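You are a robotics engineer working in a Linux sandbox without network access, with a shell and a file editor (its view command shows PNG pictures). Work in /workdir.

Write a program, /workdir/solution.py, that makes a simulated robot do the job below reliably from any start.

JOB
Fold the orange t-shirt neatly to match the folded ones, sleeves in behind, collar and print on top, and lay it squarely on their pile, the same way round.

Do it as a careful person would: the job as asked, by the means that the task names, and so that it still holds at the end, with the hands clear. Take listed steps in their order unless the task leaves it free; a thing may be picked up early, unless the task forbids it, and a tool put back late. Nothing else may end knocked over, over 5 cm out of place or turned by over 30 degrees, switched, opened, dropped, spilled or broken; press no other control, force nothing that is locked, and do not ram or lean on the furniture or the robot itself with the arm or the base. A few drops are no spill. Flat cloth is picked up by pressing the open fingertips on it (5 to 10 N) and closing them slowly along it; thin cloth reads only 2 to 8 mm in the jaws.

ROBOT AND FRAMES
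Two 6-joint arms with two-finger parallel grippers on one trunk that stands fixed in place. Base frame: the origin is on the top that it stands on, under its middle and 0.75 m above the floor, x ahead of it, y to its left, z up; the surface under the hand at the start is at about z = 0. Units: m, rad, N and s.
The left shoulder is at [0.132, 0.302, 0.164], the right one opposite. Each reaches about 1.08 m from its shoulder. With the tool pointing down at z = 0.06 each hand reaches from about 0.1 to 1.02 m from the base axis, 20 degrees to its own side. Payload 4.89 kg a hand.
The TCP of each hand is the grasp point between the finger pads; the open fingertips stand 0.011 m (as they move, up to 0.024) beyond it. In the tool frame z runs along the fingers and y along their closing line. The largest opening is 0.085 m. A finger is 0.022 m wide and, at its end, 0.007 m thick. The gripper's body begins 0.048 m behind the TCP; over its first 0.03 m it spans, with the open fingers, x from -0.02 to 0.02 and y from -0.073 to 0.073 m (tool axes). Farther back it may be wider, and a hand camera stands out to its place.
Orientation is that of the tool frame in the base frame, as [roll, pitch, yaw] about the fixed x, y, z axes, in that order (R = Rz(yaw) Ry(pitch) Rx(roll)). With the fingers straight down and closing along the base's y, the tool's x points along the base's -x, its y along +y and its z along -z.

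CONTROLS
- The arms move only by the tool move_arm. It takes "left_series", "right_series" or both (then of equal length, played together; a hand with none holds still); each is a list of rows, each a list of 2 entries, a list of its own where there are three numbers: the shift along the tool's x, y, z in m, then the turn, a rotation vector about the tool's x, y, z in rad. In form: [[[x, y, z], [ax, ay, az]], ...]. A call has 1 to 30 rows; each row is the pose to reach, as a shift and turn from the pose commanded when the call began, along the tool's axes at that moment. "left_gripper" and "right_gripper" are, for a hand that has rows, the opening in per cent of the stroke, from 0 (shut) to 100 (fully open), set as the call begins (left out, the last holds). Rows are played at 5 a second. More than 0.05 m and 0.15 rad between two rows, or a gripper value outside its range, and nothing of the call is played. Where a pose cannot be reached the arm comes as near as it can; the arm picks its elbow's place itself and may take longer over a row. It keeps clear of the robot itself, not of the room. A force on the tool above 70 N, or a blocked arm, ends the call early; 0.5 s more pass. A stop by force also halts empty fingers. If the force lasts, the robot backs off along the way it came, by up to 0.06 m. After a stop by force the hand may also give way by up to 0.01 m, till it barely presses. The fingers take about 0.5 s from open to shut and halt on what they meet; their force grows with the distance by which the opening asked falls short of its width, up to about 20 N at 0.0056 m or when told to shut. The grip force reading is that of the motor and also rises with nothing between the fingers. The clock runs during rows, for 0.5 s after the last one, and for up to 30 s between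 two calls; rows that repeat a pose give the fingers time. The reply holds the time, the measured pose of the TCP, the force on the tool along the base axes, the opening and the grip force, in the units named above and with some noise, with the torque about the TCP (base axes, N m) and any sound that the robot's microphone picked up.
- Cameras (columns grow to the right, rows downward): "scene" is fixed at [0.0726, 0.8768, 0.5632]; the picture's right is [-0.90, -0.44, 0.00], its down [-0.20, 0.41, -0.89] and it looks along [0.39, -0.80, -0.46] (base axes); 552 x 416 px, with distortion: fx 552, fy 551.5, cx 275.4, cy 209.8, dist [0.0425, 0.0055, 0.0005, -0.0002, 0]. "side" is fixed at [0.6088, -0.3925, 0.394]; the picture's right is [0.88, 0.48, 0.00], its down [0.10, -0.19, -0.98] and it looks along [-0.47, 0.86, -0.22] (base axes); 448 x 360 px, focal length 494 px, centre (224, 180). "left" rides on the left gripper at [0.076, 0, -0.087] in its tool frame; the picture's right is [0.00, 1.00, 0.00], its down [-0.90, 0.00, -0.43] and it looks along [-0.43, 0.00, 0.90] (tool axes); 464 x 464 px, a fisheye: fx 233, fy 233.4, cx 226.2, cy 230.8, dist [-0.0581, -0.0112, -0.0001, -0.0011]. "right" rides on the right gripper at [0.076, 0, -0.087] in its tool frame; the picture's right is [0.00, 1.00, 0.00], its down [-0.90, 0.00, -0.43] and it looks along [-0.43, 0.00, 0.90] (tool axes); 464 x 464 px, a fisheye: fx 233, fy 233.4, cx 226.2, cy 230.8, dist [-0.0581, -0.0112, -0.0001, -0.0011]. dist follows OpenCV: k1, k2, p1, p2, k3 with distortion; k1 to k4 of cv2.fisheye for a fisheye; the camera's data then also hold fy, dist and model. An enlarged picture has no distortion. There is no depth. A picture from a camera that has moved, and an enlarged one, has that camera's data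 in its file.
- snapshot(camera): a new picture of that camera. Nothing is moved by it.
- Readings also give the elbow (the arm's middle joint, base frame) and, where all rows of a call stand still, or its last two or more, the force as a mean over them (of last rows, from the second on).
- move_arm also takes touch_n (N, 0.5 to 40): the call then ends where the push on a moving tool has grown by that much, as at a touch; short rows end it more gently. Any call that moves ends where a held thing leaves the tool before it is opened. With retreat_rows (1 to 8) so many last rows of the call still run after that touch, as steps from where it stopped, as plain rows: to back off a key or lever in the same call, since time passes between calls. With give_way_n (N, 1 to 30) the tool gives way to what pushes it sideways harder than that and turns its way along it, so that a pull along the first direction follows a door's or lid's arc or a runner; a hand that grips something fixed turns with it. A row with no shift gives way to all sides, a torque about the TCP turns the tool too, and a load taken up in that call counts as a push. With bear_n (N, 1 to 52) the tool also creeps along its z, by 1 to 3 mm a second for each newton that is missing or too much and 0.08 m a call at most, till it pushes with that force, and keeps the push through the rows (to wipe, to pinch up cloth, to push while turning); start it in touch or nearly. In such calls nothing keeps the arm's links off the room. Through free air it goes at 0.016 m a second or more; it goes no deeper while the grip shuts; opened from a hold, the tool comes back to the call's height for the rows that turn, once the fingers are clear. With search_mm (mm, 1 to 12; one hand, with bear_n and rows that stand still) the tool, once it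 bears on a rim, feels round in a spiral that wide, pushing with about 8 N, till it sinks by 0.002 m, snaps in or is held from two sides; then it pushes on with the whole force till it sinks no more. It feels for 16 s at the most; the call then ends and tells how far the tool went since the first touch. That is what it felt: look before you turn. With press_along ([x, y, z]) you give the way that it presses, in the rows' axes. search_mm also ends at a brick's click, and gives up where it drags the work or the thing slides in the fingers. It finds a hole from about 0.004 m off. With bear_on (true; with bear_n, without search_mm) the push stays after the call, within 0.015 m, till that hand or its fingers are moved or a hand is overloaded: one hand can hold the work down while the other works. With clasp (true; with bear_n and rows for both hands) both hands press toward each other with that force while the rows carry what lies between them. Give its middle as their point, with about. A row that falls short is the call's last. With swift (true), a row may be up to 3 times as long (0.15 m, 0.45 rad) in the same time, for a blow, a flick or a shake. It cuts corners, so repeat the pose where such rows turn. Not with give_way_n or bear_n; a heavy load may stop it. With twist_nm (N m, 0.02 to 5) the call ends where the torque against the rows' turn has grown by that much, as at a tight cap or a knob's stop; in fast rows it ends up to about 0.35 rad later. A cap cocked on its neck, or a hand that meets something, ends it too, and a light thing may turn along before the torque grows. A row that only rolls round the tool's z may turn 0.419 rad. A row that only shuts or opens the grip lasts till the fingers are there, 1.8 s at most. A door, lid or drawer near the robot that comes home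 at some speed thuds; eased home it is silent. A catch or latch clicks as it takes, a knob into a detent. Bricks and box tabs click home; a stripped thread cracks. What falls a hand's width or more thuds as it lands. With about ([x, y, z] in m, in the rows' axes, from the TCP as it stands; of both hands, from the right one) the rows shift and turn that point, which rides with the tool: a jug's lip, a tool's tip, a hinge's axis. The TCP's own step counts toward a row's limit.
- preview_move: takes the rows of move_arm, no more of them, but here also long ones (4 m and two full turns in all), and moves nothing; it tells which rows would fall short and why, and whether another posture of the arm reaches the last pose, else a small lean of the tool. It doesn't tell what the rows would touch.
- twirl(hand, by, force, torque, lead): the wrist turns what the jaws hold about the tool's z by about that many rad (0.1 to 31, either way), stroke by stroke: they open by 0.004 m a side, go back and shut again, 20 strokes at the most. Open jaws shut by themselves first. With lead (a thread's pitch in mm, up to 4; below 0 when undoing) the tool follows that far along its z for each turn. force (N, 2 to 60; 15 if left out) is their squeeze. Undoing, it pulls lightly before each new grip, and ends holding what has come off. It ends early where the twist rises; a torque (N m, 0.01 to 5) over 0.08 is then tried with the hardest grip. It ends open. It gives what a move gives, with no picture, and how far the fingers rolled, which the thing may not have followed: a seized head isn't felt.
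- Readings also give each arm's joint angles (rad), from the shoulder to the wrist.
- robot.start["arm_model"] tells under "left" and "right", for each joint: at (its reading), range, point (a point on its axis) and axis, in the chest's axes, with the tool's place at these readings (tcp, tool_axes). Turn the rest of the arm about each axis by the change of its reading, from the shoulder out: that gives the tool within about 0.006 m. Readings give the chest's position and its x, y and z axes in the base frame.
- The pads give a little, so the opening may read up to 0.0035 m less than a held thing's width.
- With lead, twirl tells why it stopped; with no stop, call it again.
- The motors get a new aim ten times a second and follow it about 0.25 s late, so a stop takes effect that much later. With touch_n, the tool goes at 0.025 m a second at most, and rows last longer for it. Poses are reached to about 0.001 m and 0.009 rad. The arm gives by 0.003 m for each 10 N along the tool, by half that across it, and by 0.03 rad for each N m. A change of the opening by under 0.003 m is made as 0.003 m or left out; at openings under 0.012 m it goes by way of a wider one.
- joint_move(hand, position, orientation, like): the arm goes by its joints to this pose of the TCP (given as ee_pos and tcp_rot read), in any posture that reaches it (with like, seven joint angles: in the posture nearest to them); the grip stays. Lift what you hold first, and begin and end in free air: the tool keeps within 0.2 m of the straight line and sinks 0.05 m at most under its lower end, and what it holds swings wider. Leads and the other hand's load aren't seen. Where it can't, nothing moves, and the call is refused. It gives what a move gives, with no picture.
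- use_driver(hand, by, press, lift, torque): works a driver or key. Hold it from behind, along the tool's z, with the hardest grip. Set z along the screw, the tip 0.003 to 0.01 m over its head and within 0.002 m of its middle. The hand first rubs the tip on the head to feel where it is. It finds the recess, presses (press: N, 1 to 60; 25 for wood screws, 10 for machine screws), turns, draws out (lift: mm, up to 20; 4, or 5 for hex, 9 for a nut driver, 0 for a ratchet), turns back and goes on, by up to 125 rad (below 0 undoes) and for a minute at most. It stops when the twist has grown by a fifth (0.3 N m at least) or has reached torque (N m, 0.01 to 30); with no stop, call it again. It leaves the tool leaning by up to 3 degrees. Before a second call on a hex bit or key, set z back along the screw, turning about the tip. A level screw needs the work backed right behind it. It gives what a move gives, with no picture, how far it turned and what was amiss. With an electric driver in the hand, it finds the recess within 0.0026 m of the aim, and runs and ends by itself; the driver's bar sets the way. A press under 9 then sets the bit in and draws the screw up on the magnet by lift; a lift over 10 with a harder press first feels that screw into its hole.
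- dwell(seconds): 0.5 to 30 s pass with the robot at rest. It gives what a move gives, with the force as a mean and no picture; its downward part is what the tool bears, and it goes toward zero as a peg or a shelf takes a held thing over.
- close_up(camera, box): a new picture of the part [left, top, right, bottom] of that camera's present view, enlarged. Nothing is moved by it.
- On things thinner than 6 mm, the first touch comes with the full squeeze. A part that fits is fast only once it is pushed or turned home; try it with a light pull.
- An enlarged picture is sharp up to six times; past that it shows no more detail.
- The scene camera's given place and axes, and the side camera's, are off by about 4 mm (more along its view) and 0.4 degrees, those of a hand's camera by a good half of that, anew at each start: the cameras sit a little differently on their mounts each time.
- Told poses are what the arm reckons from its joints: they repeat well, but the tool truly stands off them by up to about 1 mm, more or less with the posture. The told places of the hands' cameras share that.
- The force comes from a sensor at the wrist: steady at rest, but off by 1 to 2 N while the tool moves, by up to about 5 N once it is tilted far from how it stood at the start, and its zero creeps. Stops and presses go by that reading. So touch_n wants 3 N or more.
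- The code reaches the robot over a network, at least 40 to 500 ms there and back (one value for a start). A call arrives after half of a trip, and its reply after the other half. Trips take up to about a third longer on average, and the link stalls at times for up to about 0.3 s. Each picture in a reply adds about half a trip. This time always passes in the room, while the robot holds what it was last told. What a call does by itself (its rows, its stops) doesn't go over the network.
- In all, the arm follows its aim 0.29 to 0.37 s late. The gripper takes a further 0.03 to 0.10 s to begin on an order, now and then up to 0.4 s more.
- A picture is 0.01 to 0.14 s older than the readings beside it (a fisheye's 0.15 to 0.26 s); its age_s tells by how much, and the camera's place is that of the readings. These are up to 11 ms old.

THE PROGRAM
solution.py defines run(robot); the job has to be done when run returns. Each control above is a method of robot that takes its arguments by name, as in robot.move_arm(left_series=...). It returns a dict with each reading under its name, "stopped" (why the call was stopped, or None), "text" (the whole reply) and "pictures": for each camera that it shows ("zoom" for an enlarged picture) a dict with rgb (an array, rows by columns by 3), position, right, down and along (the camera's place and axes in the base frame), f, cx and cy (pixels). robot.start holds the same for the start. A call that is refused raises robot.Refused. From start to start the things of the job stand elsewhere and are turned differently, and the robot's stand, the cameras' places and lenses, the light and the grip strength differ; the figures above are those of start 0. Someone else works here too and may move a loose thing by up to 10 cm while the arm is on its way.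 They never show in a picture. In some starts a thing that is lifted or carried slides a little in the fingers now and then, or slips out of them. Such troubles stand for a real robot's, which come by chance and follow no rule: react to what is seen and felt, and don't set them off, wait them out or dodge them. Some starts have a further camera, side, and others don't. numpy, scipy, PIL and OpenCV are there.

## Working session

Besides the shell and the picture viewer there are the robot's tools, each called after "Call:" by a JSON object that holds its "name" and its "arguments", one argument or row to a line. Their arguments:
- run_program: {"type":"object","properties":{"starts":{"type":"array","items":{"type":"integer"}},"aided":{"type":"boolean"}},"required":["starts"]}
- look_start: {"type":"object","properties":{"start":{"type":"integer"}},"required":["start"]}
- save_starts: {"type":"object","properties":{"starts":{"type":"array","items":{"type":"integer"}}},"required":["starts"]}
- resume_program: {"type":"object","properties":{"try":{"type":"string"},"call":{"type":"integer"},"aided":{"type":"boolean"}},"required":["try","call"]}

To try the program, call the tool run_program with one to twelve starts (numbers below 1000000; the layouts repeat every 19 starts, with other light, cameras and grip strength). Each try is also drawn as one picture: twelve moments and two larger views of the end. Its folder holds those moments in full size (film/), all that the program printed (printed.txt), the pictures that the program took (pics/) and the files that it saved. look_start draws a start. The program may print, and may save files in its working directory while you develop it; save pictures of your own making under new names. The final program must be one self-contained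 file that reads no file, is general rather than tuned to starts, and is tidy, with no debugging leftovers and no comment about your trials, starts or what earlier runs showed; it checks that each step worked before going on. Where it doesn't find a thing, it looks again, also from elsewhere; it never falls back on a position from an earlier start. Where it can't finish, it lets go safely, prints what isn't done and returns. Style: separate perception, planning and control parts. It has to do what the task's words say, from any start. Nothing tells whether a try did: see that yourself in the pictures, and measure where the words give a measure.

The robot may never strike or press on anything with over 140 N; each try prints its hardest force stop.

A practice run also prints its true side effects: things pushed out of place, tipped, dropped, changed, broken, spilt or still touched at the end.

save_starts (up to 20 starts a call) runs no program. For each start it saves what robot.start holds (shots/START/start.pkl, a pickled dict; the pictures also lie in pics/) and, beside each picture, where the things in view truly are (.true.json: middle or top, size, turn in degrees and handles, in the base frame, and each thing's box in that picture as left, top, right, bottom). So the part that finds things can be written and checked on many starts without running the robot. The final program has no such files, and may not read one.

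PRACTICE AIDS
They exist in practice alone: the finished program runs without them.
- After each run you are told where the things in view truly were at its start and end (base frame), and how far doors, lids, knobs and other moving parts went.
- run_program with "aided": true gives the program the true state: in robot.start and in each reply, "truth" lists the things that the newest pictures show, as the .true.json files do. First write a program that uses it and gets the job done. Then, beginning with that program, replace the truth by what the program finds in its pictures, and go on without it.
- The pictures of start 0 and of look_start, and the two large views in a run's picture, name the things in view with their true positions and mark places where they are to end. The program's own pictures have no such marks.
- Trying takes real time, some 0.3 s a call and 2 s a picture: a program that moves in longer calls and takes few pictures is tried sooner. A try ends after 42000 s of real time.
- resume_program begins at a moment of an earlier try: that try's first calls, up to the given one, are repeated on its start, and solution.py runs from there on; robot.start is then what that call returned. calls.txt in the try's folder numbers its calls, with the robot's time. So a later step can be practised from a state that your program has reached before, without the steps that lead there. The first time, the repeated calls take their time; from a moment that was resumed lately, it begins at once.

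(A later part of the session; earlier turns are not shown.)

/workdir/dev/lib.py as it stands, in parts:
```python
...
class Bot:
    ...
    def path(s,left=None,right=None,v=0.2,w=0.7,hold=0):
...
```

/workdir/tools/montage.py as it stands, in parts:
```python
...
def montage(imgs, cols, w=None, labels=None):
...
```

View /workdir/viz/s3.png

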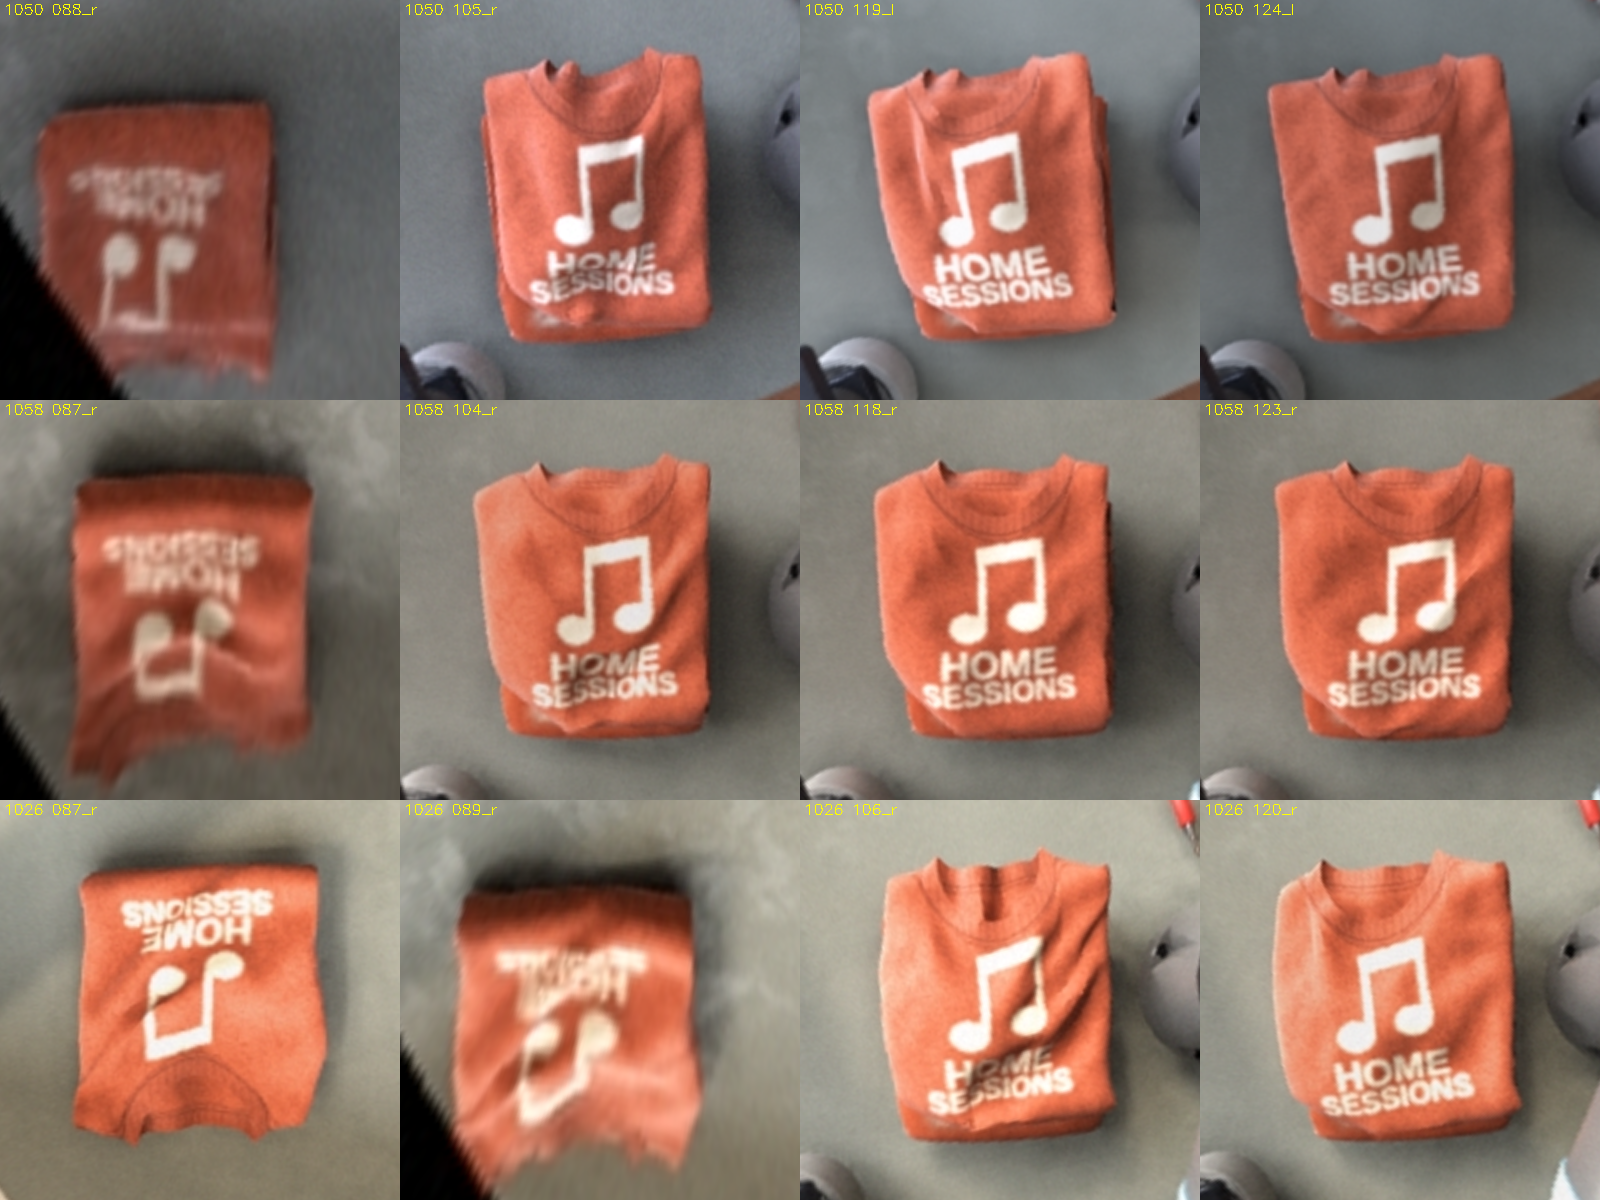

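View /workdir/viz/s1051.png

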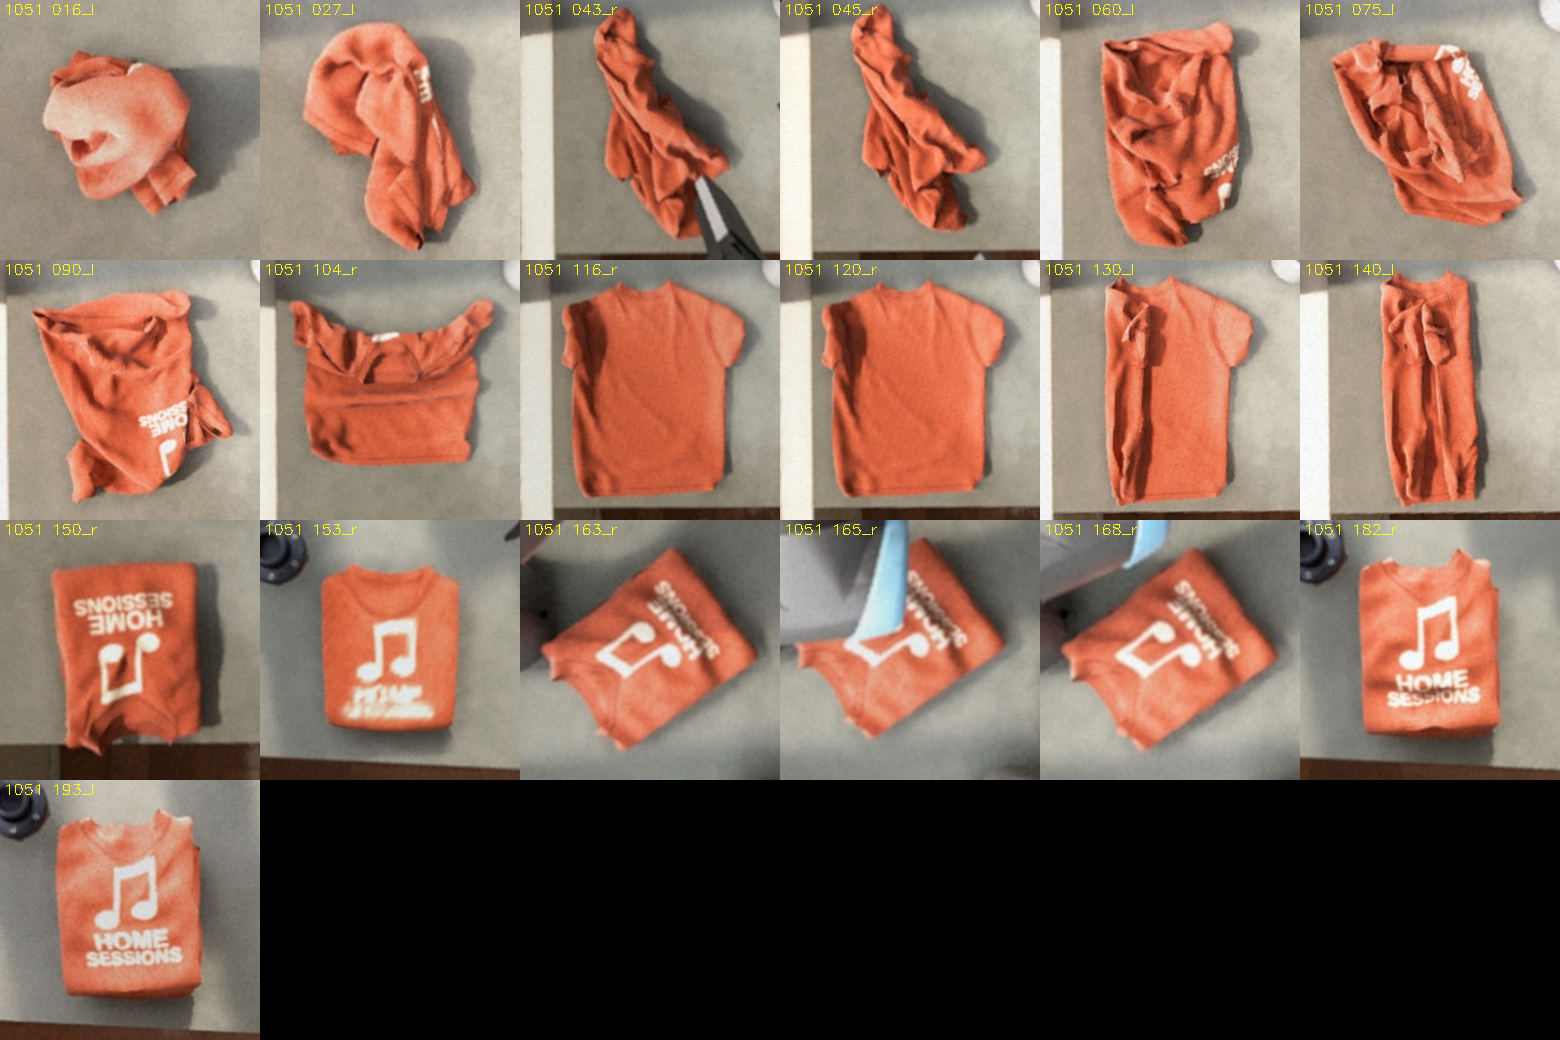

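```bash
cd /workdir && export OMP_NUM_THREADS=1 OPENBLAS_NUM_THREADS=1; sed -n 509,598p src/2_planning.py; python - <<'EOF'
import cv2,glob,sys,os,numpy as np
sys.path.insert(0,'tools'); from montage import montage
ims=[]
for d,a,b in (('065_start1050',89,105),('065_start1058',88,104)):
    for p in sorted(glob.glob('runs/%s/pics/*.png'%d)):
        n=int(os.path.basename(p)[:3])
        if a<=n<=b: im=cv2.imread(p); cv2.putText(im,d[-4:]+' '+os.path.basename(p),(3,14),0,0.5,(0,255,255),1); ims.append(im); print(p)
cv2.imwrite('viz/a.png',montage(ims,4,400))
EOF
sed -n '72,90p' runs/065_start1050/calls.txt | tr '\n' ';'; ls runs/065_start1050/film
```

```text
def tow_course(packet, room):
    """Places and headings for a hand that draws the packet by its fold onto the pile. The packet follows like a
    trailer. The course is given by its length and by how far the hand steers off the packet's heading."""
    pile = room.pile
    start = packet.frame.to_base((0.008 - packet.size[0] / 2, 0.0))
    goal = pile.frame.to_base((0.025 - pile.size[0] / 2, 0.0))
    direct, first = length(goal - start), packet.frame.angle + np.pi
    last = first + wrap(pile.frame.angle - packet.frame.angle)
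    shares, body = np.linspace(0, 1, 41), grid((0.0, -0.1, -0.2), (-0.09, 0.09))

    def course(numbers):
        step = numbers[0] / (len(shares) - 1)
        easing_in = np.minimum(numbers[0] * shares[1:] / 0.04, 1)
        steering = easing_in * np.interp(shares[1:], np.linspace(0, 1, len(numbers) - 1), numbers[1:])
        angles = first + np.cumsum([0, *np.sin(steering)]) * step / TRAILER
        return np.cumsum([start, *step * unit((angles[1:] + angles[:-1]) / 2 + steering)], axis=0), angles, steering

    def faults(numbers):
        places, angles, steering = course(numbers)
        outline, remaining = places[:, None] + turned(body, angles[:, None]), numbers[0] * (1 - shares)
        lined_up = np.interp(remaining, (0.0, 0.1, 0.22, 0.36), (1.0, 0.6, 0.3, 0.0))
        margins = (room.free(outline) - 0.015, room.table.inside(outline) - 0.01, room.free(places)[:, None] - 0.1,
                   (room.off_pile(outline) - 0.02) * np.interp(remaining, (0.28, 0.4), (0.0, 1.0))[:, None])
        return np.concatenate([200 * (places[-1] - goal), [12 * (angles[-1] - last), numbers[0]],
                               np.sqrt(numbers[0]) * np.concatenate([0.2 * steering, 5 * lined_up * (angles - last)]),
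                               0.6 * np.diff(steering), *(20 * shortfall(margin, 0.0).ravel() for margin in margins)])

    def fit(detour, swerve):
        bend = np.clip((last - first) * TRAILER / (direct + detour), -0.6, 0.6)
        guess = [direct + detour, *(np.linspace(swerve, -swerve, 12) + bend)]
        limits = [direct] + [-1.35] * 12, [direct + 0.6] + [1.35] * 12
        return optimize.least_squares(faults, guess, bounds=limits, max_nfev=50)

    best = min(fit(0.05, 0.0), fit(0.25, 0.6), fit(0.25, -0.6), key=lambda found: found.cost)
    places, angles, _ = course(best.x)
    return places + np.outer(shares, goal - places[-1]), angles


def plan_tow(packet, room):
    """Slide the packet along the table, and lift its front well over the pile's edge. Where that is cramped for
    one hand, stop short of the pile for the other to take over."""
    places, angles = tow_course(packet, room)
    way = np.concatenate([[0], np.cumsum(length(np.diff(places, axis=0)))])
    front = places[:, None] + turned(grid((0.0, -0.07), (-0.09, 0.0, 0.09)), angles[:, None])
    nearness = np.minimum.accumulate(room.off_pile(front).min(-1))
    heights = np.minimum(np.interp(nearness, (0.015, 0.09), (CROSSING_HEIGHT, TOW_HEIGHT)),
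                         np.interp(way[-1] - way, (0.0, 0.04, 0.15), (0.085, 0.105, CROSSING_HEIGHT)))
    at_pile, options = room.off_pile(places[0]) < 0.045, []
    for end in [way[-1]] + [way[-1] - HANDOVER] * int(way[-1] > HANDOVER + 0.15):
        steps = np.linspace(0, end, round(end / 0.025) + 2)
        x, y, z, yaw = (np.interp(steps, way, values) for values in (*places.T, heights, angles + QUARTER))
        z = np.minimum(z if end == way[-1] else TOW_HEIGHT, PINCH_HEIGHT + at_pile * PILE_TOP + 1.5 * steps)
        options.append([np.stack([x, y, z, yaw, 0 * z, 0 * z], axis=-1)])
    return Move(options, 0.05, 0.05, Grip.FEEL if at_pile else Grip.PINCH, reluctance=3.5, steer_by=room.pile)


def way_left(path):
    """How far the hand has yet to go from each pose of its path till it lets go."""
    steps = length(np.diff(path[:-2, :2], axis=0))
    return np.append(np.cumsum(steps[::-1])[::-1], np.zeros(3))


def steering_halts(path, pile):
    """The rows of a tow at which to look how the packet's tail runs. There are none where it ends off the pile."""
    if box_distance(pile.frame.to_local(path[-3, :2]), pile.size) > 0.02:
        return []
    remaining = way_left(path)
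    return [np.argmin(np.abs(remaining - mark)) for mark in STEERING_MARKS if remaining[0] > mark + 0.02]


def steered(hand, path, shift, pile, table):
    """The end of a tow, bent so that the packet's tail comes to lie this much farther to the pile's left. The hand
    is both turned and led aside for that, or only one of the two where the arm lacks the room."""
    taper = np.minimum(way_left(path) / 0.04, 1.0)
    aside = np.outer(0.92 * shift * taper, (*unit(pile.frame.angle + QUARTER), 0, 0, 0, 0))
    turn = np.array([0, 0, 0, shift / TAIL_LEVER, 0, 0])
    wanted = np.minimum(arm_gap(hand, path, table)[1] - 0.004, WANTED_GAP / 4)
    for bent in (path + (turn + aside) / 2, path + turn, path + aside):
        if (arm_gap(hand, bent, table)[1] > wanted).all():
            return bent
    return path


def towed(packet, tow, place):
    """Where the packet should lie after the towing hand has let go of it at this place."""
    course = tow.options[0][0]
    angle = course[np.argmin(length(course[:, :2] - place)), 3] + QUARTER
    return Packet(Frame(place + (packet.size[0] / 2 - 0.02) * unit(angle), angle), packet.size)


runs/065_start1050/pics/091_left.png
runs/065_start1050/pics/097_left.png
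runs/065_start1050/pics/099_left.png
runs/065_start1050/pics/105_right.png
runs/065_start1058/pics/090_left.png
runs/065_start1058/pics/096_left.png
runs/065_start1058/pics/098_left.png
runs/065_start1058/pics/104_right.png
72 174.7 s move_arm;73 174.7 s snapshot;74 176.3 s move_arm;75 177.9 s move_arm;76 184.7 s move_arm;77 186.2 s move_arm;78 186.2 s snapshot;79 188.1 s move_arm;80 188.1 s snapshot;81 189.9 s move_arm;82 191.3 s move_arm;83 192.6 s move_arm;84 195.5 s move_arm;85 195.5 s snapshot;86 204.4 s move_arm;87 206.3 s move_arm;88 208.7 s move_arm;89 210.4 s move_arm;90 212.7 s move_arm;00_0s.png
01_45s.png
02_61s.png
03_82s.png
04_94s.png
05_113s.png
06_128s.png
07_145s.png
08_162s.png
09_195s.png
10_219s.png
11_233s.png
```

View /workdir/viz/a.png

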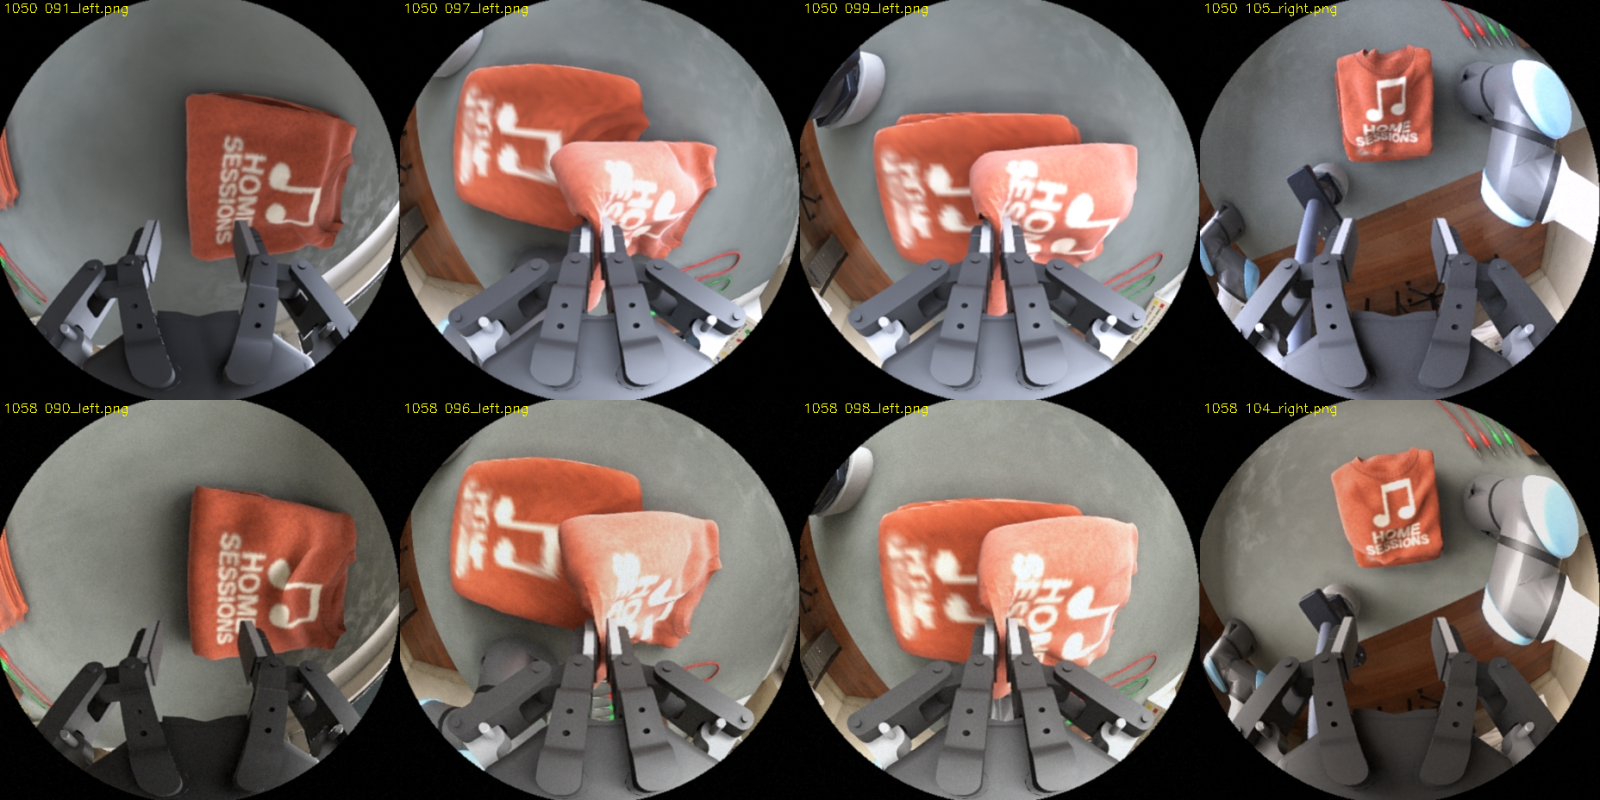

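```bash
cd /workdir; ls; ls dev | head -200; wc -l src/*.py solution.py; cat build.sh
```

```text
build.sh
dev
pics
runs
shots
solution.py
src
src_022
src_023
src_024
src_027
src_036
src_044
src_045
src_056
start0
tools
viz
__pycache__
_par.py
arm.py
b24.py
base.py
cal.py
cal2.py
e100.py
e11.py
e14.py
e30.py
e31.py
e33.py
e36.py
e37.py
e39.py
e47.py
e48.py
e54.py
e56.py
e61.py
e63.py
e67.py
e93.py
ed.py
ends
flats.pkl
lib.py
mock.py
mockall.sh
prints.pkl
rooms.pkl
seqs.pkl
solution_v1.py
solution_v2.py
solution_v3.py
solution_v4.py
survey.py
t1.py
t10.py
t11.py
t110.py
t111.py
t112.py
t113.py
t114.py
t115.py
t12.py
t13.py
t14.py
t15.py
t16.py
t17.py
t18.py
t2.py
t20.py
t21.py
t22.py
t23.py
t24.py
t25.py
t26.py
t27.py
t28.py
t29.py
t3.py
t30.py
t31.py
t32.py
t34.py
t35.py
t38.py
t39.py
t4.py
t40.py
t41.py
t42.py
t43.py
t44.py
t45.py
t46.py
t49.py
t5.py
t52.py
t53.py
t55.py
t57.py
t58.py
t6.py
t7.py
t70.py
t71.py
t74.py
t75.py
t76.py
t79.py
t8.py
t80.py
t81.py
t82.py
t83.py
t84.py
t85.py
t86.py
t9.py
t90.py
t91.py
t92.py
t94.py
t95.py
t96.py
t99.py
tows.pkl
v1.py
v2.py
v3.py
v4.py
wrap.py
x101.py
x120.py
x121.py
x50.py
x51.py
x59.py
x60.py
x62.py
x64.py
x65.py
x66.py
x72.py
x73.py
x77.py
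x78.py
x97.py
x98.py
x_dump.py
x_par.py
   205 src/0_head.py
   395 src/1_perception.py
   630 src/2_planning.py
   435 src/3_control.py
  1665 solution.py
  3330 total
#!/bin/bash
# usage: build.sh [dev [extra file]]
cd /workdir; cat src/[0-9]_*.py > solution.py
[ "$1" = dev ] && cat dev/wrap.py $2 >> solution.py
python -c "import ast;ast.parse(open('solution.py').read())"; wc -l solution.py
```

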